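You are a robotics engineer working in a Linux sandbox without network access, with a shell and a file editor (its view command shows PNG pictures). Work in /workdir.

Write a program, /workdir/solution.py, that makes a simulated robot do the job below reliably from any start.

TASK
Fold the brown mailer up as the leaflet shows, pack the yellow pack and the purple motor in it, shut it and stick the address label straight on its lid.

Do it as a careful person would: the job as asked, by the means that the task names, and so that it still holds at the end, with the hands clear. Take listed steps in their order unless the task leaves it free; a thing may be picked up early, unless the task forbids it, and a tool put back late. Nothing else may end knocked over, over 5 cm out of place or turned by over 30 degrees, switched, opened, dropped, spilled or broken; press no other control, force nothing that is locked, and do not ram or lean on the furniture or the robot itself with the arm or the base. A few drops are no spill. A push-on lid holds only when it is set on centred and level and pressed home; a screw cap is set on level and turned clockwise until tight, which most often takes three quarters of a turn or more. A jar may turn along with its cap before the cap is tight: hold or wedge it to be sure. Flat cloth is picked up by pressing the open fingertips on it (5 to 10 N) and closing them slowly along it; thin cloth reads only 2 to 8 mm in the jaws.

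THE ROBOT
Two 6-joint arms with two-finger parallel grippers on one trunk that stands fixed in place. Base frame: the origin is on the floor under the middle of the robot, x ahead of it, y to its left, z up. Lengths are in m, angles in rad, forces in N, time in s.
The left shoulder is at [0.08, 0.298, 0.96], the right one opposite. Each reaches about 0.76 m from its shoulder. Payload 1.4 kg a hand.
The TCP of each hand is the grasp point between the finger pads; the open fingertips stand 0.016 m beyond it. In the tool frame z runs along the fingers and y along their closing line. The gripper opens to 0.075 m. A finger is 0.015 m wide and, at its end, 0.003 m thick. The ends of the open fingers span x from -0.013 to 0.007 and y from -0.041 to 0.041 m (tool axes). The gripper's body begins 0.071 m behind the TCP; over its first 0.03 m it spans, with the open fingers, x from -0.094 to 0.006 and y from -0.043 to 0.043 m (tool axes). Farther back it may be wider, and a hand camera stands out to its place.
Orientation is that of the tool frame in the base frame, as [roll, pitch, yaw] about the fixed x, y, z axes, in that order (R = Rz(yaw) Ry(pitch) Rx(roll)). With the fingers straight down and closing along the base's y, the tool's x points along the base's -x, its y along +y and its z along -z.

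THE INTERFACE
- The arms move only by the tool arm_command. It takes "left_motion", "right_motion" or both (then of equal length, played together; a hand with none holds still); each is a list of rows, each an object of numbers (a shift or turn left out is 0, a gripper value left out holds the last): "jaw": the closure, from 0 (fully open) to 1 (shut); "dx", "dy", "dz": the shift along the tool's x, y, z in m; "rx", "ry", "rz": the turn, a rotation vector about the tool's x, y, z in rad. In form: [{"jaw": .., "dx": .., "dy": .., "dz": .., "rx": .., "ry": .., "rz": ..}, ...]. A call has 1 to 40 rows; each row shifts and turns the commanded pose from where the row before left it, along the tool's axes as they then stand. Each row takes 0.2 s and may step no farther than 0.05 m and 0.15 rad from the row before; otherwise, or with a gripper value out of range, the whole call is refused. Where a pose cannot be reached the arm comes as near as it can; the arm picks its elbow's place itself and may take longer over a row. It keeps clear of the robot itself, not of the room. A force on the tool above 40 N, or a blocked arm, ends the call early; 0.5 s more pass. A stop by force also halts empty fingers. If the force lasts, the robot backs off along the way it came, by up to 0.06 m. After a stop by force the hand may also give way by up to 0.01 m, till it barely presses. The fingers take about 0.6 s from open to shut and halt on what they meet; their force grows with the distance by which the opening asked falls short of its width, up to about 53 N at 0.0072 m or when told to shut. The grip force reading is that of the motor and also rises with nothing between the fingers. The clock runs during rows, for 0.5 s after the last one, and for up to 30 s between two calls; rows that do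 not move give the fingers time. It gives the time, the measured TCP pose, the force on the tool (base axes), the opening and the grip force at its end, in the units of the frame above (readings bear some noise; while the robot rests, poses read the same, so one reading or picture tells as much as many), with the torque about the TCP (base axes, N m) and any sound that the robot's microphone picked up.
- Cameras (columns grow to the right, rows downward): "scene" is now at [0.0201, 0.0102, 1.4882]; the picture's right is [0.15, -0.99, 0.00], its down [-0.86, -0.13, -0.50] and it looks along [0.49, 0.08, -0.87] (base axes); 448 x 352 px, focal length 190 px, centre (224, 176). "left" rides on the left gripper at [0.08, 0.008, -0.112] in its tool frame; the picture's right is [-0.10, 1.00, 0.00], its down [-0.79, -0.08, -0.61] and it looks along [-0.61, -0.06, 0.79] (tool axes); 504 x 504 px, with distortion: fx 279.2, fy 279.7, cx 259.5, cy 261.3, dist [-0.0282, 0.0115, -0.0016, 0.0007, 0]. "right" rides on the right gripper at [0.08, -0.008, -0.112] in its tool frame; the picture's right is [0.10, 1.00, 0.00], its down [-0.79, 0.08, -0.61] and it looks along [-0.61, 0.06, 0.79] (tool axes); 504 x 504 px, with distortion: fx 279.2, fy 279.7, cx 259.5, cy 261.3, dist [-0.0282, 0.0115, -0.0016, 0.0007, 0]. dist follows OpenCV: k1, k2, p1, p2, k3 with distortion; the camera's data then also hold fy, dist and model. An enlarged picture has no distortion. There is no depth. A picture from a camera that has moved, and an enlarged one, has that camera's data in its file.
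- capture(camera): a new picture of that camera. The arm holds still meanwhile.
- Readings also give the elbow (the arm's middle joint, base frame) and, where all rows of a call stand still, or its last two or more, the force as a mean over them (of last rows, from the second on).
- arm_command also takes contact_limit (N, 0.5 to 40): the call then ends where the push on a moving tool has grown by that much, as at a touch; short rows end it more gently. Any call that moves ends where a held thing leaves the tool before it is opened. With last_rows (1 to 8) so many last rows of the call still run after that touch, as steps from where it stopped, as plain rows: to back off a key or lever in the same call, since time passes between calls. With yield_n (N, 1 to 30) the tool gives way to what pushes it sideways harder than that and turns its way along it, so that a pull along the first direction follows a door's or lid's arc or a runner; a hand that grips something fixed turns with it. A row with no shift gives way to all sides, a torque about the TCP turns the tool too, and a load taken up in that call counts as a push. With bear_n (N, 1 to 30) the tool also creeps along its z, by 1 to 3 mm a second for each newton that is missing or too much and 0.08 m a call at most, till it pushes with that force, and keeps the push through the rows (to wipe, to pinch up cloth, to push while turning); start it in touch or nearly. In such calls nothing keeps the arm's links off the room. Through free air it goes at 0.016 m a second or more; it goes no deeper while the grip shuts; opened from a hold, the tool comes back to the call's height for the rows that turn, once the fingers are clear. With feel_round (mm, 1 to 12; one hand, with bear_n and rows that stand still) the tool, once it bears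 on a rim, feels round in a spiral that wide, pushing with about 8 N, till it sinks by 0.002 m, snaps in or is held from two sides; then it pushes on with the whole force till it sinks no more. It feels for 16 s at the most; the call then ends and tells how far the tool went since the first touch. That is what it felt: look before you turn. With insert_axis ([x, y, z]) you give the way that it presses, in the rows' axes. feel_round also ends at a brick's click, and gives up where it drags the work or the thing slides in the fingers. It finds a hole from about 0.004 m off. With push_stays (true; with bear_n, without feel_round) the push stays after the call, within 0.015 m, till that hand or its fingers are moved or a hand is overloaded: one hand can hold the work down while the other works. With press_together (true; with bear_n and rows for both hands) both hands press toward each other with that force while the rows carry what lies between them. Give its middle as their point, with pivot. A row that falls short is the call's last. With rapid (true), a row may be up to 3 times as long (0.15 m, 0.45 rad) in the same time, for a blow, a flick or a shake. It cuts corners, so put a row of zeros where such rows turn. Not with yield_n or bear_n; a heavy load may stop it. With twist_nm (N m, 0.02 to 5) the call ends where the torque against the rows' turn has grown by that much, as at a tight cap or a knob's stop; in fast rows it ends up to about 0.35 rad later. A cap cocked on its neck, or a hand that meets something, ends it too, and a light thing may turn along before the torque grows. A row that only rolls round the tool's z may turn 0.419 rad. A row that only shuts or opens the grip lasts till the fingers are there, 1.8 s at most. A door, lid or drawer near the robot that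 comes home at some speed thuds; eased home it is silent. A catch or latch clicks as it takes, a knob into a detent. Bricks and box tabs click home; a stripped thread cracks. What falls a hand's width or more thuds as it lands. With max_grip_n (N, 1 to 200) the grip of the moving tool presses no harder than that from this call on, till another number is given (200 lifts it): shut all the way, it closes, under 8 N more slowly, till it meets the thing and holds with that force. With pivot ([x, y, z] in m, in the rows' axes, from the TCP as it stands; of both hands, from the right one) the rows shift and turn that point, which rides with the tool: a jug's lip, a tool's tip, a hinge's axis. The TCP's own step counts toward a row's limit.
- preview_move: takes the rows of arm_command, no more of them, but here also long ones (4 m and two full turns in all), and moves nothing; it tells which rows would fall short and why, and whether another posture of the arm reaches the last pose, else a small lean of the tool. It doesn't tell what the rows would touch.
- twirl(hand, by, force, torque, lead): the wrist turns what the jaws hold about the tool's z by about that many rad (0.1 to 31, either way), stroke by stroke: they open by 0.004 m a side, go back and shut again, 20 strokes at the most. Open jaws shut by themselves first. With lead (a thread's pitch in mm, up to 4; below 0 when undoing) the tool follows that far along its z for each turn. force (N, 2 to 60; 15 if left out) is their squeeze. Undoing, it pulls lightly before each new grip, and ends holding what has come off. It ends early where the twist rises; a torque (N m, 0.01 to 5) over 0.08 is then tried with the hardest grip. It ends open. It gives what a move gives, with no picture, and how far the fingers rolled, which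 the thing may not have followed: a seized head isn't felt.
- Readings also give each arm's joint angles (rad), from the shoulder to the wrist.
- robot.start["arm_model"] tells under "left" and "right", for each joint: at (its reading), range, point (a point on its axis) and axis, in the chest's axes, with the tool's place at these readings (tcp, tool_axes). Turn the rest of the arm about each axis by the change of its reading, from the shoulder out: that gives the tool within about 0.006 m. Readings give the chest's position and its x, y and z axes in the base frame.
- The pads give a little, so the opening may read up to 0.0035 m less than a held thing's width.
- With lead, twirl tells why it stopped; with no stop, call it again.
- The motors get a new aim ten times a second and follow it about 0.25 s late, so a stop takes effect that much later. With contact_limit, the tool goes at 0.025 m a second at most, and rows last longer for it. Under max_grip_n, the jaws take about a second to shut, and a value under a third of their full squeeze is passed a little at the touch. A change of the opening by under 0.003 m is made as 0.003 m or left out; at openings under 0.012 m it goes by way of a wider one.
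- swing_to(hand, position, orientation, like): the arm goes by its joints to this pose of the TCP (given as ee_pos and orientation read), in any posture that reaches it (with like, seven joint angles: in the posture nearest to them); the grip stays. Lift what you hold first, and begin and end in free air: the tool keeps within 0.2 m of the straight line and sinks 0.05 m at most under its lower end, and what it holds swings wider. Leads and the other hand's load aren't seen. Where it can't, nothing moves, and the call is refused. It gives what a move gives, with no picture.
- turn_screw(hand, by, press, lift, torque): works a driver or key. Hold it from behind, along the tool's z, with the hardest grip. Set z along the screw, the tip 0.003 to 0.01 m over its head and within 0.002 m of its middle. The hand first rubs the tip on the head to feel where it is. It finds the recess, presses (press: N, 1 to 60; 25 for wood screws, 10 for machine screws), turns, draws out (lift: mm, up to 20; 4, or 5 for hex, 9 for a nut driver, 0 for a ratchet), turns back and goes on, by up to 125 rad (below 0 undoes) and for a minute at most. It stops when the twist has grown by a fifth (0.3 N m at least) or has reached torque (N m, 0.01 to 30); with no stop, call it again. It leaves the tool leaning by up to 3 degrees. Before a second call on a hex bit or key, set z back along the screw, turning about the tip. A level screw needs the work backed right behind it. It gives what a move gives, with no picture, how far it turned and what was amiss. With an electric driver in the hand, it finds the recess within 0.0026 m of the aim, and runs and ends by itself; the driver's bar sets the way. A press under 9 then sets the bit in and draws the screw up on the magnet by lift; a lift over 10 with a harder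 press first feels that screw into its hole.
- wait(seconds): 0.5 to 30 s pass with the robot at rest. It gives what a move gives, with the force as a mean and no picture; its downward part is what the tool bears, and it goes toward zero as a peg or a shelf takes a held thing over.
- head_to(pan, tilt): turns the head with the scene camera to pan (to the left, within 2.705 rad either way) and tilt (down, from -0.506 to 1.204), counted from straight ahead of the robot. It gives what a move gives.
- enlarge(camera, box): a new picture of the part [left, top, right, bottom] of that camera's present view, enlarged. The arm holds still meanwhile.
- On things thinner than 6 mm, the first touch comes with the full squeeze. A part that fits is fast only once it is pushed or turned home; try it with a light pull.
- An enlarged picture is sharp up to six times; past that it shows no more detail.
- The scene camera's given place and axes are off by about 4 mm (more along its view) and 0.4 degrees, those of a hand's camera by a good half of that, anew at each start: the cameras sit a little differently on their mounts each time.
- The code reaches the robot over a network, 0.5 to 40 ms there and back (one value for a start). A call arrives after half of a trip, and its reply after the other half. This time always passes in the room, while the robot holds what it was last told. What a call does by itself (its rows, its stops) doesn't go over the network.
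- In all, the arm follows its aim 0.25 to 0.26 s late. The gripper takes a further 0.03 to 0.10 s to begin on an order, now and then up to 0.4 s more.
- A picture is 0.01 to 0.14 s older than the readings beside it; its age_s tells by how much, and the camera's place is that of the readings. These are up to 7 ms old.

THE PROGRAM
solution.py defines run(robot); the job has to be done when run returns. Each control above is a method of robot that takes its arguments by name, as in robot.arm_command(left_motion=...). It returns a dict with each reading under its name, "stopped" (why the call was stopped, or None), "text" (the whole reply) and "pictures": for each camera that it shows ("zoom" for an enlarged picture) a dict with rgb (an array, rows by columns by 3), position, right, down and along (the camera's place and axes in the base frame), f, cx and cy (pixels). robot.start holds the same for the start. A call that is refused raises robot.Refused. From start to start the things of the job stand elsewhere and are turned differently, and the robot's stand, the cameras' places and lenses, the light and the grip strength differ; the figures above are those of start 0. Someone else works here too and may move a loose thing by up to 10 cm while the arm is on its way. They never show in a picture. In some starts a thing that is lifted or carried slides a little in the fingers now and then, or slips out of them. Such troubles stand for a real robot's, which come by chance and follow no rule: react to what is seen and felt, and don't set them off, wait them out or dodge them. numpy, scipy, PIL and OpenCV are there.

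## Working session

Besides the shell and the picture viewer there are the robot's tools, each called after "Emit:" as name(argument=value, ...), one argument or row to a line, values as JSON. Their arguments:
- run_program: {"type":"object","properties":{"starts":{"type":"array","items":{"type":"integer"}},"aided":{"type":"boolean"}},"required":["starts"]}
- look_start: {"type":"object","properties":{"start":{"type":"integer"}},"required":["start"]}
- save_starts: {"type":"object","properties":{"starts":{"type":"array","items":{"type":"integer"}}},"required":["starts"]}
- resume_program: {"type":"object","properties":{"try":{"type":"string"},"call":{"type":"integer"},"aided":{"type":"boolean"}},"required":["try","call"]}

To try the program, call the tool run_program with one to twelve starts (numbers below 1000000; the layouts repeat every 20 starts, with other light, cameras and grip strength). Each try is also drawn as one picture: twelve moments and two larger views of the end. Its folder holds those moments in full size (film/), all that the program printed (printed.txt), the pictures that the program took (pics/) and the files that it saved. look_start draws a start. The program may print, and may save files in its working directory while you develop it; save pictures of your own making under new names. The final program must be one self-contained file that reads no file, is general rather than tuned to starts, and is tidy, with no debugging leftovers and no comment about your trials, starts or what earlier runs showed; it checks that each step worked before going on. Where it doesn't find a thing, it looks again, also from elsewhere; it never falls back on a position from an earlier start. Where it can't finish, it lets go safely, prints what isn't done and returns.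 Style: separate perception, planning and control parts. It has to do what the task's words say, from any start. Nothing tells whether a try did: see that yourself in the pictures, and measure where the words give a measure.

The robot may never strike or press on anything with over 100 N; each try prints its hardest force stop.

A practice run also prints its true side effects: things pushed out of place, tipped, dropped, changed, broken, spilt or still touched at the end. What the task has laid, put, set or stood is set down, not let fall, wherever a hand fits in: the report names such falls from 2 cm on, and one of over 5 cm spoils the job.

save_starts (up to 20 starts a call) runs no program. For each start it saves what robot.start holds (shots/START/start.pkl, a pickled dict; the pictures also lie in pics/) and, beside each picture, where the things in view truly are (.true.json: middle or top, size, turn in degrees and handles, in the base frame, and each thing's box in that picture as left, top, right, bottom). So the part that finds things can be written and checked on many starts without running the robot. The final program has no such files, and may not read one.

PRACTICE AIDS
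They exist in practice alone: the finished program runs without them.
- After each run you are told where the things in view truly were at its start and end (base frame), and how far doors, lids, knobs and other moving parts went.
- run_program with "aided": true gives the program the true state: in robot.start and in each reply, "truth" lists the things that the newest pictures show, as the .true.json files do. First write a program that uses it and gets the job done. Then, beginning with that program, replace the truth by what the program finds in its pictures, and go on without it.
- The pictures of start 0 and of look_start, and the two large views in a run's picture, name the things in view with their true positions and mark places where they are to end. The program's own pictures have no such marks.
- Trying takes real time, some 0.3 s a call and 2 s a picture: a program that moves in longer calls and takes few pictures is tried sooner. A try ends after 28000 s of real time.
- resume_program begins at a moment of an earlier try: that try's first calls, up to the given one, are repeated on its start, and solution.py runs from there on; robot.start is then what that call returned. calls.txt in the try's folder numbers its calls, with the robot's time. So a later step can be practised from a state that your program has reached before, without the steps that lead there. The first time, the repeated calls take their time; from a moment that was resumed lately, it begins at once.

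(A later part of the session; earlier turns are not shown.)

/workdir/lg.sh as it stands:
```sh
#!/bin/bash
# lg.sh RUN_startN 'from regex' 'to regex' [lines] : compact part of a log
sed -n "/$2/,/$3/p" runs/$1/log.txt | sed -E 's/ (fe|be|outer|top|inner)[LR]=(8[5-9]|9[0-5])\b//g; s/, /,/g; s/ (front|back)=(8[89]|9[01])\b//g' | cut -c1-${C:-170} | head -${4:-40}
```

```bash
cd /workdir && for s in 51074 51159; do echo "=== $s"; C=200 ./lg.sh 088_start$s 'STEP fold_wing L' 'XXXX' 60 | grep -v "route\|TEXT" | head -48; done
```

```text
=== 51074
STEP fold_wing L try 0 call 375 t=761
  plan fold the wingL left hold_u=0.0405 hold_skew=34.5 hold_flip=-0.829 heading=4.63 tilt=37.3 roll=-76.8 last_heading=58.6 last_tilt=63.6 last_roll=-79 turn_at=89.7 v=0.162 room 15 cost 5 6s 
     1 c378 l o0 e[0,1,0] F[0,1,0] r o36 e[0,-3,0] F[0,-1,1] | 477 25 -89.0 wingR=-6
     2 c380 l o0 e[0,1,0] F[-2,0,0] r o2 e[0,-2,0] F[0,-1,2] | 477 25 -89.0 wingR=-6
     3 c381 l o0 e[0,1,0] F[-1,0,0] r o2 e[0,-3,-1] F[-1,-2,13] | 477 24 -89.0 wingR=-6
     11 c383 l o0 e[7,4,6] F[-2,1,2] r o2 e[0,-4,-1] F[-1,-1,14] | 478 22 -90.0 lid=-6 wingL=154
     20 c384 l o0 e[0,1,-1] F[0,1,0] r o36 e[0,0,-2] F[1,1,-1] | 478 23 -90.0 wingL=91 wingR=-6
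  look p386 473 22 -90.5 tuck=-16 feL=96 wingL=91 wingR=-10  | packIN 35 4 93 (-0 -1 0) motorIN -26 2 -89 (-0 -1 -0) feeder 491 -330 -90 (-3 1 -0)
STEP fold_wing R try 0 call 387 t=797
  plan fold the wingR right hold_u=0.028 hold_skew=-12.1 hold_flip=0.926 heading=140 tilt=70 roll=-144 last_heading=167 last_tilt=74.9 last_roll=73.2 turn_at=77.1 v=0.163 room 9 cost 12 6s 
     1 c390 r o0 e[1,1,3] F[0,0,1] l o36 e[-2,0,3] F[0,0,0] | 478 23 -90.0 wingL=91 wingR=-6
     2 c392 r o0 e[1,1,3] F[0,0,0] l o2 e[0,0,2] F[1,0,0] | 478 23 -90.0 wingL=91 wingR=-6
     3 c393 r o0 e[1,1,3] F[0,-1,0] l o2 e[-1,1,2] F[-1,0,12] | 478 23 -90.0 wingL=91 wingR=-6
     11 c396 r o0 e[8,-4,4] F[-2,-1,0] l o2 e[-2,0,2] F[-1,1,14] | 476 23 -90.0 back=87 lid=-7 wingR=162
     20 c397 r o0 e[1,0,-1] F[0,0,-1] l o36 e[-1,-1,-3] F[-1,0,-1] | 476 23 -90.0 wingL=91 wingR=96
  look p399 471 22 -90.5 tuck=-16 feL=96 wingL=92 wingR=94  | packIN 35 4 93 (-1 -0 -1) motorIN -26 4 -90 (0 -0 -0) feeder 491 -330 -90 (-3 1 -0)
STEP fold_tuck try 0 call 400 t=842
  plan fold the tuck flap left u=0.04 slant=60 flip=0.526 reach=0.025 room -8 cost 58 3s 
  plan fold the tuck flap right u=0.04 slant=60 flip=1 reach=0.038 room 16 cost 5 7s ELSEWHERE 540 152 -107.0 f
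  plan move the mailer left u=-0.0282 skew=-10.5 flip=0.839 room 11 cost 6 2s 
     1 c403 l o36 e[0,-1,2] F[0,0,1] | 476 23 -90.0 wingL=91
     2 c405 l o2 e[-1,0,-1] F[1,-2,1] | 476 23 -90.0 wingL=91
     7 c406 l o2 e[-6,0,-1] F[0,0,-1] | 537 151 -107.0 wingL=91
     9 c407 l o36 e[-2,-1,-4] F[0,0,-1] | 537 151 -107.0 wingL=91 wingR=96
  TROUBLE Postponed 
  look p413 532 149 -107.3 feL=96(!90) wingL=92 wingR=96  | packIN 34 5 -86 (1 -0 0) motorIN -27 3 -89 (-0 -0 1) feeder 491 -330 -90 (-3 2 -0)
STEP fold_tuck try 0 call 414 t=875
  plan fold the tuck flap right u=0.04 slant=60 flip=1 reach=0.038 room 18 cost 5 2s 
     1 c417 r o30 e[1,-2,0] F[-5,-3,-2] | 537 151 -107.0 wingL=91 wingR=96
     2 c419 r o2 e[2,-2,0] F[0,0,1] | 537 152 -107.0 wingL=91 wingR=96
     8 c421 r o2 e[0,1,-1] F[-1,0,5] | 538 152 -107.0 tuck=92 wingL=91 wingR=96
     11 c422 r o30 e[-1,0,-4] F[2,1,-1] | 538 152 -107.0 tuck=54 wingL=91 wingR=96
  look p424 533 150 -107.6 tuck=54 feL=96(!89) wingL=92 wingR=97  | packIN 34 5 -87 (2 -0 1) motorIN -27 4 -87 (1 -1 2) feeder 491 -330 -90 (-3 1 -0)
STEP shut_lid try 0 call 425 t=904
  plan shut the lid right u=0.025 across=-32.8 flip=0.313 first_lean=5 room -50 cost 9009 1s 
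  plan shut the lid left u=-4.26e-05 across=5.38 flip=-1 first_lean=5 room 15 cost 6 9s ELSEWHERE 451 118 -95.1 fr
  plan move the mailer left u=-0.028 skew=-12.6 flip=1 room 9 cost 18 2s 
     1 c428 l o36 e[0,1,2] F[0,0,0] | 538 152 -107.0 wingL=91
     2 c430 l o2 e[-1,1,0] F[1,0,1] | 536 153 -107.0 wingL=91
     3 c431 l o2 e[-3,2,-6] F[1,0,-2] | 534 153 -107.0 wingL=91
     4 c432 l o2 e[-5,2,-5] F[3,0,-2] | 505 142 -103.0 wingL=91
     5 c433 l o2 e[-3,3,-4] F[2,0,-2] | 479 132 -99.0 wingL=91
     6 c434 l o2 e[-5,1,-4] F[4,0,-2] | 450 121 -94.0 wingL=91
     7 c435 l o2 e[-5,1,0] F[0,0,1] | 450 121 -94.0 wingL=91
     8 c436 l o36 e[-1,0,1] F[0,1,0] | 450 121 -94.0 wingL=91
     9 c437 l o36 e[-4,-1,-2] F[-1,-1,0] | 450 121 -94.0 tuck=54 wingL=91 wingR=96
  TROUBLE Postponed 
  look p443 445 119 -94.9 tuck=54 feL=96(!89) wingL=92 wingR=98  | packIN 33 7 92 (3 1 -1) motorIN -27 6 -90 (3 -1 -0) feeder 491 -330 -90 (-3 1 -0)
=== 51159
STEP fold_wing L try 0 call 425 t=889
  plan fold the wingL left hold_u=0.0394 hold_skew=21.7 hold_flip=-1 heading=1.73 tilt=33 roll=-74.1 last_heading=58.6 last_tilt=66.1 last_roll=-73.3 turn_at=110 v=0.162 room 16 cost 4 6s 
     1 c428 l o0 e[-1,3,2] F[-1,0,0] r o36 e[1,0,2] F[0,0,1] | 474 19 -90.0
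     2 c430 l o0 e[-1,3,2] F[-1,0,0] r o3 e[1,0,2] F[0,-1,2] | 474 18 -90.0
     3 c431 l o0 e[-1,3,2] F[-1,0,0] r o3 e[0,0,1] F[-1,-2,13] | 474 18 -90.0
     11 c433 l o0 e[8,3,8] F[0,0,1] r o3 e[0,0,1] F[0,0,13] | 474 18 -90.0 lid=-7 wingL=165
     20 c434 l o0 e[-1,0,-2] F[0,0,0] r o36 e[0,0,-5] F[0,0,-2] | 474 18 -90.0 wingL=98
  look p436 473 22 -90.2 wingL=99 feR=96  | packIN 36 2 93 (0 -0 0) motorIN -25 3 -90 (-0 -1 -1) feeder 442 -388 -90 (-1 1 -0)
STEP fold_wing R try 0 call 437 t=926
  plan fold the wingR right hold_u=0.028 hold_skew=-8.37 hold_flip=0.582 heading=172 tilt=45 roll=-118 last_heading=167 last_tilt=75 last_roll=76.8 turn_at=76.1 v=0.162 room 6 cost 19 6s 
  plan fold the wingR right hold_u=0.028 hold_skew=-8.35 hold_flip=0.82 heading=187 tilt=41.3 roll=-114 last_heading=173 last_tilt=75 last_roll=76.8 turn_at=71.1 v=0.162 room 6 cost 18 9s ELSEWHERE 43
     1 c440 r o0 e[-1,0,2] F[-1,0,0] l o36 e[2,0,3] F[0,1,2] | 474 18 -90.0 wingL=98
     2 c442 r o0 e[-1,0,2] F[-1,0,-1] l o3 e[1,1,3] F[1,0,-1] | 474 18 -90.0 wingL=98
     3 c443 r o0 e[-1,0,2] F[-2,-1,1] l o3 e[0,1,3] F[-2,2,12] | 474 18 -90.0 wingL=98
     11 c445 r o0 e[7,-4,4] F[-2,-1,2] l o3 e[-1,1,3] F[-1,2,13] | 474 18 -90.0 lid=-6 wingR=168
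     20 c446 r o0 e[-2,1,-2] F[0,0,0] l o36 e[-2,-1,-2] F[1,0,-2] | 474 18 -90.0 wingL=98 wingR=100
  look p448 472 21 -89.9 wingL=98 feR=96 wingR=96  | packIN 36 2 94 (0 -1 2) motorIN -26 4 -90 (0 -1 -1) feeder 442 -388 -90 (-1 2 -0)
STEP fold_tuck try 0 call 449 t=978
  plan fold the tuck flap left u=0.04 slant=60 flip=0.39 reach=0.025 room 5 cost 10 2s 
  plan fold the tuck flap left u=0.04 slant=60 flip=0.297 reach=0.032 room 17 cost 1 6s ELSEWHERE 497 -16 -97.1 fr
  plan move the mailer left u=0.028 skew=-32.4 flip=0.968 room 17 cost 2 2s 
     1 c452 l o36 e[1,3,3] F[-1,0,0] | 474 18 -90.0 wingR=100
     2 c454 l o3 e[1,2,4] F[0,0,0] | 476 18 -90.0 wingR=100
     7 c455 l o3 e[-1,4,4] F[-1,2,3] | 497 -14 -96.0 wingR=100
     9 c456 l o36 e[1,0,1] F[2,-1,0] | 497 -14 -96.0 wingL=98 wingR=100
  TROUBLE Postponed 
  look p462 495 -11 -96.2 wingL=98 feR=96 wingR=96  | packIN 36 1 91 (-0 -1 -1) motorIN -25 3 -89 (0 -1 -0) feeder 442 -388 -90 (-1 1 -0)
STEP fold_tuck try 0 call 463 t=1008
  plan fold the tuck flap left u=0.04 slant=60 flip=1 reach=0.0295 room 15 cost 2 2s 
     1 c466 l o30 e[1,0,1] F[-1,0,-1] | 497 -14 -96.0 wingL=98 wingR=100
     2 c468 l o2 e[2,0,0] F[0,0,0] | 497 -14 -96.0 wingL=98 wingR=100
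     8 c470 l o2 e[-4,1,-1] F[-2,0,4] | 497 -14 -97.0 tuck=88 wingL=98 wingR=100
     11 c471 l o30 e[2,0,-1] F[1,0,-1] | 496 -14 -96.0 tuck=51 wingL=98 wingR=100
  look p473 494 -10 -96.4 tuck=52 wingL=99 feR=96 wingR=101  | packIN 38 1 92 (-0 -1 -1) motorIN -25 3 -89 (1 -1 -0) feeder 442 -388 -90 (-1 1 -0)
STEP shut_lid try 0 call 474 t=1038
  plan shut the lid right u=0.0078 across=-35 flip=-1 first_lean=5 room 15 cost 11 3s 
  FORCED
     1 c477 r o55 e[1,2,-1] F[2,2,1] | 496 -14 -96.0 tuck=52 wingL=98 wingR=100
     2 c478 r o55 e[0,0,-3] F[2,0,4] | 497 -14 -96.0 lid=10 tuck=87 wingL=98 wingR=100
     3 c479 r o39 e[8,-1,5] F[0,0,5] | 497 -14 -96.0 lid=10 tuck=115 wingL=98 wingR=100
     4 c480 r o51 e[11,-2,2] F[1,1,2] | 497 -14 -96.0 lid=20 tuck=115 wingL=98 wingR=100
     5 c481 r o51 e[11,-1,5] F[-1,0,2] | 497 -14 -96.0 lid=30 tuck=115 wingL=98 wingR=100
     6 c482 r o51 e[10,-2,6] F[0,0,3] | 497 -14 -96.0 lid=40 tuck=115 wingL=98 wingR=100
     7 c483 r o54 e[9,-1,9] F[0,-1,3] | 498 -14 -96.0 lid=46 tuck=115 wingL=98 wingR=100
     8 c484 r o57 e[-5,-4,-7] F[0,0,2] | 496 -16 -97.0 lid=76 tuck=66 wingL=98 wingR=100
     9 c485 r o54 e[-7,-3,-7] F[-2,-1,3] | 496 -16 -97.0 lid=83 tuck=63 wingL=98 wingR=100
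     10 c486 r o60 e[-3,-3,0] F[-4,-1,8] | 496 -16 -97.0 lid=87 tuck=55 wingL=98 wingR=100
     11 c488 r o60 e[-5,-3,-3] F[-1,1,11] | 497 -16 -97.0 lid=88 tuck=46 wingL=98 wingR=100
```

```bash
cd /workdir && for d in runs/08[5-8]_start*; do [ -f $d/log.txt ] && echo "$d $(grep -B1 'STEP shut_lid try 0' $d/log.txt | grep look | tail -1 | grep -o 'lid=[^ ]*\|tuck=[^ ]*\|wing[LR]=[^ ]*' | tr '\n' ' ') $(grep -c 'STEP shut_lid try [1-9]' $d/log.txt)"; done | cut -c6-120
```

```text
085_start20607 tuck=51 wingL=93 wingR=101  0
085_start20910 tuck=52 wingL=97 wingR=98  0
085_start21213 tuck=53 wingL=90 wingR=90  0
085_start30002  0
085_start30009  0
085_start30011 tuck=52 wingL=98 wingR=97  0
085_start30016 tuck=53 wingL=99 wingR=97  0
085_start30019 tuck=51 wingL=101 wingR=100  0
085_start30026 tuck=54 wingL=98 wingR=97  0
085_start30040 tuck=53 wingL=98 wingR=99  0
085_start30043 tuck=51 wingL=99 wingR=102  0
085_start8198 tuck=51 wingL=97 wingR=100  0
086_start40001  0
086_start40124 tuck=55 wingL=95 wingR=100  0
086_start40245 tuck=51 wingL=97 wingR=96  0
086_start40368 tuck=51 wingL=99 wingR=98  0
086_start40492 tuck=52 wingL=99 wingR=98  0
086_start40514 tuck=50 wingL=100 wingR=103  0
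086_start40635 tuck=51 wingL=99 wingR=99  0
086_start40757 tuck=52 wingL=100 wingR=98  0
086_start40862 tuck=52 wingL=100 wingR=96  0
086_start40970 tuck=50 wingL=104 wingR=100  0
086_start41099 tuck=51 wingL=99 wingR=100  0
086_start41100  0
088_start50193 tuck=50 wingL=100 wingR=98  0
088_start50216 tuck=52 wingL=96 wingR=100  0
088_start51004  0
088_start51028 tuck=51 wingL=98 wingR=101  0
088_start51052 tuck=51 wingL=97 wingR=101  0
088_start51074 tuck=54 wingL=92 wingR=98  2
088_start51098 tuck=51 wingL=98 wingR=100  0
088_start51115 tuck=52 wingL=99 wingR=91(!101)  0
088_start51130 tuck=52 wingL=95 wingR=97  0
088_start51159 tuck=52 wingL=99 wingR=101  4
088_start51161 tuck=51 wingL=101 wingR=98  0
088_start51183 tuck=51 wingL=101 wingR=101  0
```

```bash
cd /workdir && C=200 ./lg.sh 088_start51074 'call 444' 'XXXX' 60 | grep -v "route" | head -34; echo; C=200 ./lg.sh 088_start51159 'call 494' 'XXXX' 60 | grep -v "route\|TEXT" | head -22; echo; for s in 51130 51052; do C=200 ./lg.sh 088_start$s 'STEP shut_lid' 'STEP stick' 60 | grep -v "route\|TEXT" | tail -18; done
```

```text
STEP shut_lid try 0 call 444 t=939
  plan shut the lid left u=-4.26e-05 across=5.38 flip=-1 first_lean=5 room 16 cost 6 3s 
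  FORCED
     1 c447 l o54 e[-1,0,-1] F[3,0,2] | 450 121 -94.0 tuck=54 wingL=91 wingR=96
     2 c448 l o54 e[-3,2,-3] F[1,-1,2] | 450 121 -94.0 lid=8 tuck=92 wingL=91 wingR=96
     3 c449 l o38 e[10,1,2] F[1,0,3] | 450 121 -94.0 lid=12 tuck=123 wingL=91 wingR=95
     4 c450 l o51 e[16,-1,2] F[2,-1,2] | 450 121 -94.0 lid=17 tuck=121 wingL=91 wingR=95
     5 c451 l o51 e[17,-1,7] F[3,-1,2] | 450 121 -94.0 lid=27 tuck=121 wingL=91 wingR=95
     6 c452 l o51 e[15,-1,10] F[1,-1,4] | 451 121 -94.0 lid=36 tuck=120 wingL=91 wingR=95
     7 c453 l o54 e[19,-3,16] F[0,0,3] | 451 121 -94.0 lid=38 tuck=119 wingL=91 wingR=95
     8 c454 l o55 e[30,-3,22] F[0,1,6] | 451 121 -94.0 lid=32 tuck=120 wingL=91 wingR=95
   TEXT 455 arm_command ['stopped in row 3 (left hand): the held thing left the tool; the commanded pose is now the measured one']
     9 c456 l o54 e[41,-6,26] F[3,2,7] | 447 120 -94.0 lid=20 tuck=119 wingL=91 wingR=95
     10 c457 l o60 e[44,-6,25] F[2,2,9] | 447 120 -94.0 lid=24 tuck=118 wingL=91 wingR=95
     11 c459 l o60 e[43,-5,20] F[4,-1,12] | 446 120 -94.0 lid=25 tuck=120 wingL=91 wingR=95
     12 c460 l o59 e[36,-7,20] F[4,1,3] | 437 120 -94.0 lid=23 tuck=122 wingL=91 wingR=95
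     13 c461 l o75 e[-1,1,-6] F[1,-1,-1] | 404 126 -94.0 lid=14 tuck=78 wingL=91 wingR=95
     14 c462 l o75 e[-9,3,-8] F[0,0,-1] | 402 127 -94.0 lid=16 tuck=71 wingL=91 wingR=95
  look p466 421 123 -94.4 lid=30(!16) tuck=55(!71) feL=96(!90) wingL=92 wingR=95 ERR [25. -4. -0.] | packIN 33 7 92 (24 -0 -0) motorIN -27 6 -90 (22 -2 0) feeder 490 -330 -90 (-3 1 -0)
STEP shut_lid try 1 call 467 t=975
  plan shut the lid left u=-9.45e-07 across=-0.00518 flip=0.56 first_lean=-3.99 room 25 cost 3 3s 
  bare 0.010 p469
     1 c470 l o55 e[0,0,2] F[2,-2,0] | 402 127 -94.0 lid=16 tuck=76 wingL=91 wingR=95
     2 c471 l o55 e[2,0,-1] F[-1,0,2] | 402 127 -94.0 lid=23 tuck=123 wingL=91 wingR=95
     3 c472 l o42 e[1,0,-2] F[-2,0,3] | 402 127 -94.0 lid=21 tuck=139 wingL=91 wingR=95
     4 c473 l o42 e[1,0,-2] F[-1,0,2] | 402 127 -94.0 lid=21 tuck=139 wingL=91 wingR=95
     5 c474 l o42 e[7,-2,-3] F[2,0,1] | 402 127 -94.0 lid=17 tuck=138 wingL=91 wingR=95
     6 c475 l o42 e[10,-3,2] F[0,0,3] | 402 127 -94.0 lid=23 tuck=138 wingL=91 wingR=95
     7 c476 l o49 e[12,-3,5] F[0,1,2] | 402 127 -94.0 lid=22 tuck=122 wingL=91 wingR=95
     8 c477 l o48 e[18,-7,9] F[1,1,4] | 395 125 -94.0 lid=16 tuck=123 wingL=91 wingR=95
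     9 c478 l o53 e[19,-9,8] F[1,0,6] | 389 124 -94.0 lid=10 tuck=111 wingL=91 wingR=95
     10 c479 l o60 e[21,-8,17] F[0,0,9] | 388 124 -94.0 lid=9 tuck=91 wingL=91 wingR=95
     11 c481 l o60 e[21,-9,17] F[0,0,17] | 388 124 -94.0 lid=9 tuck=91 wingL=91 wingR=95
     12 c482 l o60 e[21,-8,17] F[0,0,6] | 388 124 -94.0 lid=9 tuck=91 wingL=91 wingR=95

STEP shut_lid try 1 call 494 t=1072
  plan shut the lid right u=6.21e-06 across=-10.7 flip=-0.632 first_lean=-4 room 17 cost 3 3s 
     1 c497 r o55 e[0,3,3] F[-1,0,1] | 497 -16 -97.0 lid=53 tuck=56 wingL=98 wingR=100
     2 c498 r o55 e[0,1,-5] F[-4,-2,0] | 497 -16 -97.0 lid=53 tuck=84 wingL=98 wingR=100
     3 c499 r o39 e[-1,-1,-4] F[-3,-2,0] | 508 -16 -96.0 lid=58 tuck=89 wingL=98 wingR=100
     4 c500 r o42 e[0,-1,-3] F[-2,-1,1] | 508 -16 -96.0 lid=58 tuck=88 wingL=98 wingR=100
     5 c501 r o42 e[0,-1,-3] F[-3,0,2] | 508 -16 -96.0 lid=58 tuck=88 wingL=98 wingR=100
     6 c502 r o42 e[-1,0,-7] F[3,3,0] | 509 -17 -96.0 lid=69 tuck=87 wingL=98 wingR=100
     7 c503 r o49 e[-1,-1,-3] F[0,1,1] | 509 -17 -96.0 lid=74 tuck=85 wingL=98 wingR=100
     8 c504 r o45 e[-6,-1,-11] F[0,0,0] | 509 -17 -96.0 lid=83 tuck=66 wingL=98 wingR=100
     9 c505 r o55 e[-3,-1,-6] F[0,-1,2] | 510 -17 -96.0 lid=86 tuck=61 wingL=98 wingR=100
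     10 c506 r o60 e[-2,-3,0] F[-1,0,6] | 510 -17 -96.0 lid=86 tuck=55 wingL=98 wingR=100
     11 c508 r o60 e[-2,-1,-1] F[0,0,10] | 510 -17 -96.0 lid=87 tuck=46 wingL=98 wingR=100
     12 c509 r o60 e[-1,-2,1] F[2,3,0] | 510 -17 -96.0 lid=88 tuck=52 wingL=98 wingR=100
     13 c510 r o75 e[0,1,-2] F[-2,-1,0] | 510 -17 -96.0 lid=57 tuck=53 wingL=98 wingR=100
     14 c511 r o75 e[-1,1,2] F[-1,-1,-1] | 510 -17 -96.0 lid=55 tuck=53 wingL=98 wingR=100
  look p513 507 -11 -96.2 lid=55 tuck=80 wingL=100 feR=96 wingR=101  | packIN 38 1 92 (1 1 -0) motorIN -25 3 -89 (2 0 0) feeder 442 -388 -90 (-1 2 -0)
STEP shut_lid try 2 call 514 t=1105
  plan shut the lid right u=2.22e-05 across=-12.4 flip=-0.69 first_lean=-4 room 17 cost 4 3s 
     1 c517 r o55 e[-1,4,5] F[0,0,1] | 510 -17 -96.0 lid=57 tuck=63 wingL=98 wingR=100
     2 c518 r o55 e[1,-2,-3] F[-3,-2,-1] | 515 -18 -94.0 lid=55 tuck=75 wingL=98 wingR=100
     3 c519 r o42 e[0,-2,-5] F[-3,-2,1] | 525 -19 -94.0 lid=61 tuck=82 wingL=98 wingR=100

STEP shut_lid try 0 call 456 t=981
  plan shut the lid right u=5.83e-08 across=-7.67 flip=-0.33 first_lean=5 room 15 cost 6 3s 
     1 c459 r o56 e[-1,0,0] F[2,0,0] | 412 -103 -90.0 tuck=54 wingL=94 wingR=102
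     2 c460 r o56 e[-2,-1,-3] F[-3,-2,1] | 412 -103 -90.0 lid=7 tuck=93 wingL=94 wingR=102
     3 c461 r o38 e[1,-2,3] F[0,1,5] | 412 -103 -90.0 lid=18 tuck=115 wingL=94 wingR=102
     4 c462 r o38 e[1,-2,4] F[-1,1,7] | 414 -103 -90.0 lid=30 tuck=115 wingL=94 wingR=102
     5 c463 r o38 e[1,-2,4] F[-2,2,5] | 414 -103 -90.0 lid=41 tuck=115 wingL=94 wingR=102
     6 c464 r o38 e[2,-1,5] F[-2,0,5] | 414 -103 -90.0 lid=53 tuck=115 wingL=94 wingR=102
     7 c465 r o44 e[1,-2,4] F[-2,-1,2] | 417 -102 -89.0 lid=63 tuck=111 wingL=94 wingR=102
     8 c466 r o44 e[-1,-1,-3] F[1,0,1] | 417 -102 -89.0 lid=77 tuck=102 wingL=94 wingR=102
     9 c467 r o54 e[0,0,-2] F[1,0,2] | 417 -102 -89.0 lid=84 tuck=97 wingL=94 wingR=102
     10 c468 r o61 e[0,0,-4] F[0,0,2] | 417 -102 -89.0 lid=93 tuck=88 wingL=94 wingR=102
     11 c470 r o61 e[-1,0,-5] F[0,0,9] | 417 -102 -89.0 lid=93 tuck=88 wingL=94 wingR=102
     12 c471 r o60 e[0,-2,-2] F[0,0,-2] | 417 -102 -89.0 lid=93 tuck=88 wingL=94 wingR=102
     13 c472 r o75 e[-1,0,-1] F[0,1,-1] | 417 -102 -89.0 lid=93 tuck=88 wingL=94 wingR=102
     14 c473 r o75 e[-2,-2,-2] F[-2,-1,0] | 417 -102 -89.0 lid=93 tuck=88 wingL=94 wingR=102
  look p475 418 -98 -89.4 front=84(!89) lid=97(!92) tuck=90 wingL=95 wingR=97  | packIN 37 12 90 (4 1 -0) motorIN -27 3 -92 (4 1 -2) feeder 443 -267 -89 (2 4 2)
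STEP stick_label try 0 call 476 t=1015
STEP shut_lid try 0 call 406 t=868
  plan shut the lid left u=-1.4e-06 across=30.9 flip=1 first_lean=5 room 17 cost 9 3s 
     1 c409 l o55 e[2,0,-1] F[2,0,1] | 484 19 -82.0 tuck=52 wingL=97 wingR=100
     2 c410 l o55 e[1,1,-1] F[2,-2,4] | 484 19 -82.0 lid=10 tuck=89 wingL=97 wingR=100
     3 c411 l o39 e[7,2,6] F[0,0,6] | 484 19 -82.0 lid=12 tuck=115 wingL=97 wingR=100
     4 c412 l o39 e[7,3,9] F[-3,0,6] | 484 19 -82.0 lid=22 tuck=115 wingL=97 wingR=100
     5 c413 l o39 e[4,2,7] F[-2,0,4] | 484 19 -82.0 lid=37 tuck=115 wingL=97 wingR=100
     6 c414 l o39 e[2,1,5] F[-3,1,4] | 484 19 -82.0 lid=51 tuck=115 wingL=97 wingR=100
     7 c415 l o42 e[3,1,4] F[-2,0,4] | 486 19 -82.0 lid=62 tuck=115 wingL=97 wingR=100
     8 c416 l o45 e[-3,4,-6] F[0,1,1] | 486 19 -82.0 lid=79 tuck=100 wingL=97 wingR=100
     9 c417 l o55 e[-2,5,-6] F[0,0,2] | 486 19 -82.0 lid=87 tuck=94 wingL=97 wingR=100
     10 c418 l o58 e[0,7,-4] F[-1,1,3] | 486 19 -82.0 lid=93 tuck=88 wingL=97 wingR=100
     11 c420 l o61 e[-4,5,-5] F[0,1,11] | 486 19 -82.0 lid=93 tuck=88 wingL=97 wingR=100
     12 c421 l o61 e[-1,2,-3] F[-1,1,0] | 486 19 -82.0 lid=93 tuck=88 wingL=97 wingR=100
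     13 c422 l o75 e[-1,0,-3] F[1,-1,0] | 486 19 -82.0 lid=93 tuck=88 wingL=97 wingR=100
     14 c423 l o75 e[0,1,-3] F[-1,1,-1] | 486 19 -82.0 lid=93 tuck=88 wingL=97 wingR=100
  look p425 482 16 -82.1 lid=94 tuck=90 feL=98 wingL=97 beR=83 wingR=101  | packIN 38 9 96 (2 -0 -1) motorIN -25 3 -93 (1 0 -3) feeder 382 -286 -91 (-2 1 -1)
STEP stick_label try 0 call 426 t=903
```

```bash
cd /workdir && sed -n 300,350p src/i_steps.py && sed -n 505,535p src/i_steps.py && cat dry.py | cut -c1-220 && cat replan.py | cut -c1-220 && cat loader.py && cat t10.py | cut -c1-200
```

```text
            lambda v, heading, roll, last_heading, last_roll, tilt, last_tilt, **_:
            0.05 * v + 1e-5 * (abs(heading - last_heading) + abs(roll - last_roll) + tilt + last_tilt), [HANDS[side > 0]]))

    def set_back_wall(self, goal):
        """The back crease has some friction: a push on a wing, from behind or from the front, sets the wall's lean."""
        scene = self.scene.laid_flat()
        face = np.sign(goal - scene.angles["back"])
        start, goal = scene.angles["back"] - 9 * face, goal + face * min(1 + 2 * self.attempt, 4)
        by_flat_wing = [hand for hand, tag in zip(HANDS, "LR") if abs(scene.angles["wing" + tag]) < 30]

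        def script_of(hand, u, heading, tilt, roll, **hold):
            def at(angle, push=0.0):
                frame = scene.but(back=angle).panel(wing) @ np.diag([face, 1, face, 1])
                return sweeping(frame, OUTLINES[wing] * (face, 1), face * side * u, 0.172, scene.box[:3, :3] @ aim(heading, tilt, roll), push)
            side = -self.arms[hand].side
            wing = "wing" + "LR"[int(side > 0)]
            s = Script(hand, scene, [wing])
            _, release = self.hold_front(s, at(start).backed(0.05), **hold)
            s.add(at(start))
            s.add(at(goal, 0.5), None, s.scene.but(back=goal), step=0.008, pause=1)
            s.add(at(goal - 13 * face), step=0.006)
            s.add(at(goal - 13 * face).backed(0.05))
            release()
            return s

        self.perform(self.plan("set the back wall's lean", script_of, lambda hand: dict(
            **self.HOLD_FRONT, u=(0.1, 0.115), **self.stance(hand, tilt=(20, 70))), lambda u, **_: 0.1 * u, by_flat_wing or HANDS))

    def flatten_wing(self, tag):
        """A wing that has been bent forward would catch the rising side flap; the jaws turn it back."""
        scene, name, side = self.scene.laid_flat(), "wing" + tag, 1 if tag == "R" else -1
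        start = scene.angles[name]

        def script_of(hand, slant, flip, **hold):
            def at(angle, opening=0.0):
                then = s.scene.but(**{name: angle})
                held = then.but(lid=10)
                return pinching(held.panel(name), vec(side * 0.11, 0.175, 0), -90 - side * slant, flip, opening), None, then if opening else held
            s = Script(hand, scene, [name])
            _, release = self.hold_front(s, at(start, 0.045)[0].backed(0.05), **hold)
            s.add(*at(start, 0.045), pause=0)
            s.via(*at(start), pause=0.5, check=self.gripped(hand, name))
            s.add(*at(-min(20 + 0.8 * start, 55)), pause=2)
            s.via(*at(-5))
            s.via(*at(-5, 0.045))
            s.add(at(-5, 0.045)[0].backed(0.05))
            release()
            return s

        self.perform(self.plan("flatten the " + name, script_of, lambda hand: dict(**self.HOLD_FRONT, slant=(-10, 75), flip=(-1, 1)),
                               hands=[HANDS[side > 0]]))
        self.perform(self.plan("turn the blank", script_of, lambda hand: dict(
            edge=(0, len(PUSHED_EDGES) - 0.01), pivot_u=(-0.2, 0.2), pivot_v=(-0.1, 0.26), swing=(-80, 80), follow=(0, 1),
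            **self.stance(hand, tilt=(0, 35)), **self.pin(hand)), lambda **values: 8 * awkwardness(turning(**values) @ scene.box, goal), movable=False))

    def carry(self, move):
        """Slides the mailer by its front wall as far along a displacement as one grip allows."""
        scene, goal = self.scene, move @ self.scene.box

        def script_of(hand, u, skew, flip):
            def holding(share, lift=0.0):
                then = scene.with_mailer_moved(shifted(blend(scene.box, goal, part * share), lift * Z) @ inv(scene.box))
                return pinching(then.panel("front"), vec(u, -0.094, 0), 90 + skew, flip), None, then
            grip, end = holding(0)[0], holding(1)[0]
            s = Script(hand, scene, ["front"])
            s.add(grip.opened(self.gape()).backed(0.045))
            s.add(grip.opened(self.gape()), pause=0)
            s.via(grip, pause=0.5, check=self.gripped(hand, "front wall"))
            for share in np.linspace(0, 1, 4):
                s.add(*holding(share, 0.006))
            s.via(*holding(1), pause=0)
            s.add(end.opened(self.gape()))
            s.add(end.opened(self.gape()).backed(0.05))
            return s

        for part in (1, 0.6, 0.3):
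            with suppress(NoRoom):
                return self.perform(self.plan("move the mailer", script_of, lambda hand: dict(u=(-0.06, 0.06), skew=(-50, 50), flip=(-1, 1)),
                                              lambda u, skew, **_: 0.01 * (abs(u) < 0.028) + 0.02 * abs(u) + 2e-5 * abs(skew), movable=False))
        raise NoRoom("no room to move the mailer")

    # ---- the goods -------------------------------------------------------------------
"""kinematic dry run of the whole job with perfect perception: python3 dry.py START [stop_step]"""
import os; os.environ['DRY']='1'
exec(open('/workdir/dev.py').read())
class Mock:
    class Refused(Exception): pass
    def __init__(s,n):
        s.start=pickle.load(open(f'/workdir/shots/{n}/start.pkl','rb')); s.A={h:Arm(s.start,h) for h in HANDS}
        s.T={h:pose(s.start[h+'_ee_pos'],Rotation.from_euler('xyz',s.start[h+'_orientation']).as_matrix()) for h in HANDS}
        s.r={k:v for k,v in s.start.items() if k not in('truth','pictures')}; s.r.update(text='',stopped=None)
    def arm_command(s,left_motion=None,right_motion=None,**o):
        ms={h:m for h,m in (('left',left_motion),('right',right_motion)) if m}; s.r=dict(s.r)
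        n=len(next(iter(ms.values()))); assert 1<=n<=40 and all(len(m)==n for m in ms.values())
        for k in range(n):
            for h,m in ms.items():
                x=np.array([m[k].get(c,0) for c in ('dx','dy','dz','rx','ry','rz')],float); s.T[h]=s.T[h]@twist(x); s.r[h+'_opening']=max(0.075*(1-m[k]['jaw']),.003)
        for h in ms:
            s.r[h+'_ee_pos']=s.T[h][:3,3].tolist(); s.r[h+'_orientation']=Rotation.from_matrix(s.T[h][:3,:3]).as_euler('xyz').tolist(); s.r[h+'_joint angles']=np.insert(s.A[h].solve(s.T[h]),2,0).tolist()
        s.r['t']+=0.2*n+0.5; s.r['text']='t: click'; return s.r
    def swing_to(s,**a): return s.r
    def wait(s,seconds): s.r=dict(s.r,t=s.r['t']+seconds); return s.r
def look(s,worked=(),o=()):
    s.clear_view()
    if s.scene.angles['back']==80: s.scene=s.scene.but(back=90)
    if 'label' in s.done: s.label=s.scene.box@LABEL_SEAT
    log('  look',brief(state_of(s.scene)),s.things())
Job.look=look
for m in 'note check_unmoved confirm find_closely'.split(): setattr(Job,m,lambda *a:None)
for m in 'arrived gripped'.split(): setattr(Job,m,lambda *a:(lambda:None))
def dry_job(n):
    j=Job(Mock(n)); j.scene=start_scene(n); E=pickle.load(open('/workdir/errors72.pkl','rb'))
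    for h in HANDS:
        if (n,h) in E: j.arms[h].set_errors(E[n,h]*np.repeat([1,1,0,0,0,0],3))
    os.makedirs(f'/tmp/dry{n}',exist_ok=True); os.chdir(f'/tmp/dry{n}'); return j
if __name__=='__main__':
    j=dry_job(int(sys.argv[1])); Job.stop=lambda j,k:k[0] in sys.argv[2:] or j.attempt>2
    try: j.work(); print('DONE',j.hands.reading['t'],time.process_time())
    except Stop: print('STOP')
exec(open('/workdir/dev.py').read())
import re
os.environ['DRY']='1'
def marks(run,pat,starts):
    for n in starts:
        L=open(f'/workdir/runs/{run}_start{n}/log.txt').read().split('STEP ')
        for s in L[1:]:
            if re.match(pat,s) and 'move the mailer' not in s:
                c=int(re.search(r'call (\d+)',s)[1]); yield n,c,pickle.load(open(glob.glob(f'/workdir/runs/{run}_start{n}/mark_{c:03d}_*')[0],'rb'))
def replan(j,elsewhere=False):
    out=[]
    def plan(what,script_of,ranges_of,dislike=None,hands=HANDS,movable=True):
        ps=[Plan(j.arms,j.scene,script_of,h,ranges_of(h),dislike,0,None,elsewhere) for h in hands]; p=min(ps,key=lambda p:p.cost); p.script=script_of(p.hand,**p.values); out.append(p); raise Stop
    j.plan=plan; j.find_closely=lambda n:None
    try: getattr(j,j.key[0])(*j.key[1])
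    except Stop: return out[0]
if __name__=='__main__':
    for n,c,j in marks(sys.argv[1],sys.argv[2],sys.argv[3:]):
        p=replan(j,'ELSE' in os.environ); print(n,c,*j.key[1],p.hand,fmt({k.replace('last_','l').replace('first_','f'):v for k,v in p.values.items() if 'hold' not in k}),'room %.0f cost %.0f'%(p.room*1e3,p.cost*1e3),flus
exec(open('/workdir/dev.py').read())
Job.stop=staticmethod(lambda j,key: j.attempt>=4 or j.hands.reading['t']>2300)
def run(robot): dev_run(robot)
from it import *
O=[]
for a in sys.argv[1:]:
    d,p=a.split(':'); p=int(p)
    d='runs/'+d; M=sorted(glob.glob(d+'/mark_*')); j=pickle.load(open(([m for m in M if int(m.split('_')[-2])>=p]+M[-1:])[0],'rb')); v,truth=view_of(j,d+'/p_%03d.pkl'%p)
    m=np.dstack([(v.purple|v.yellow)*255,v.white*255,(v.card+1)*100])
    O.append(np.vstack([cv2.resize(np.uint8(x.clip(0,255)),(448,352)) for x in(v.rgb,m)]))
cv2.imwrite('v/a.png',np.hstack(O)[...,::-1])
```

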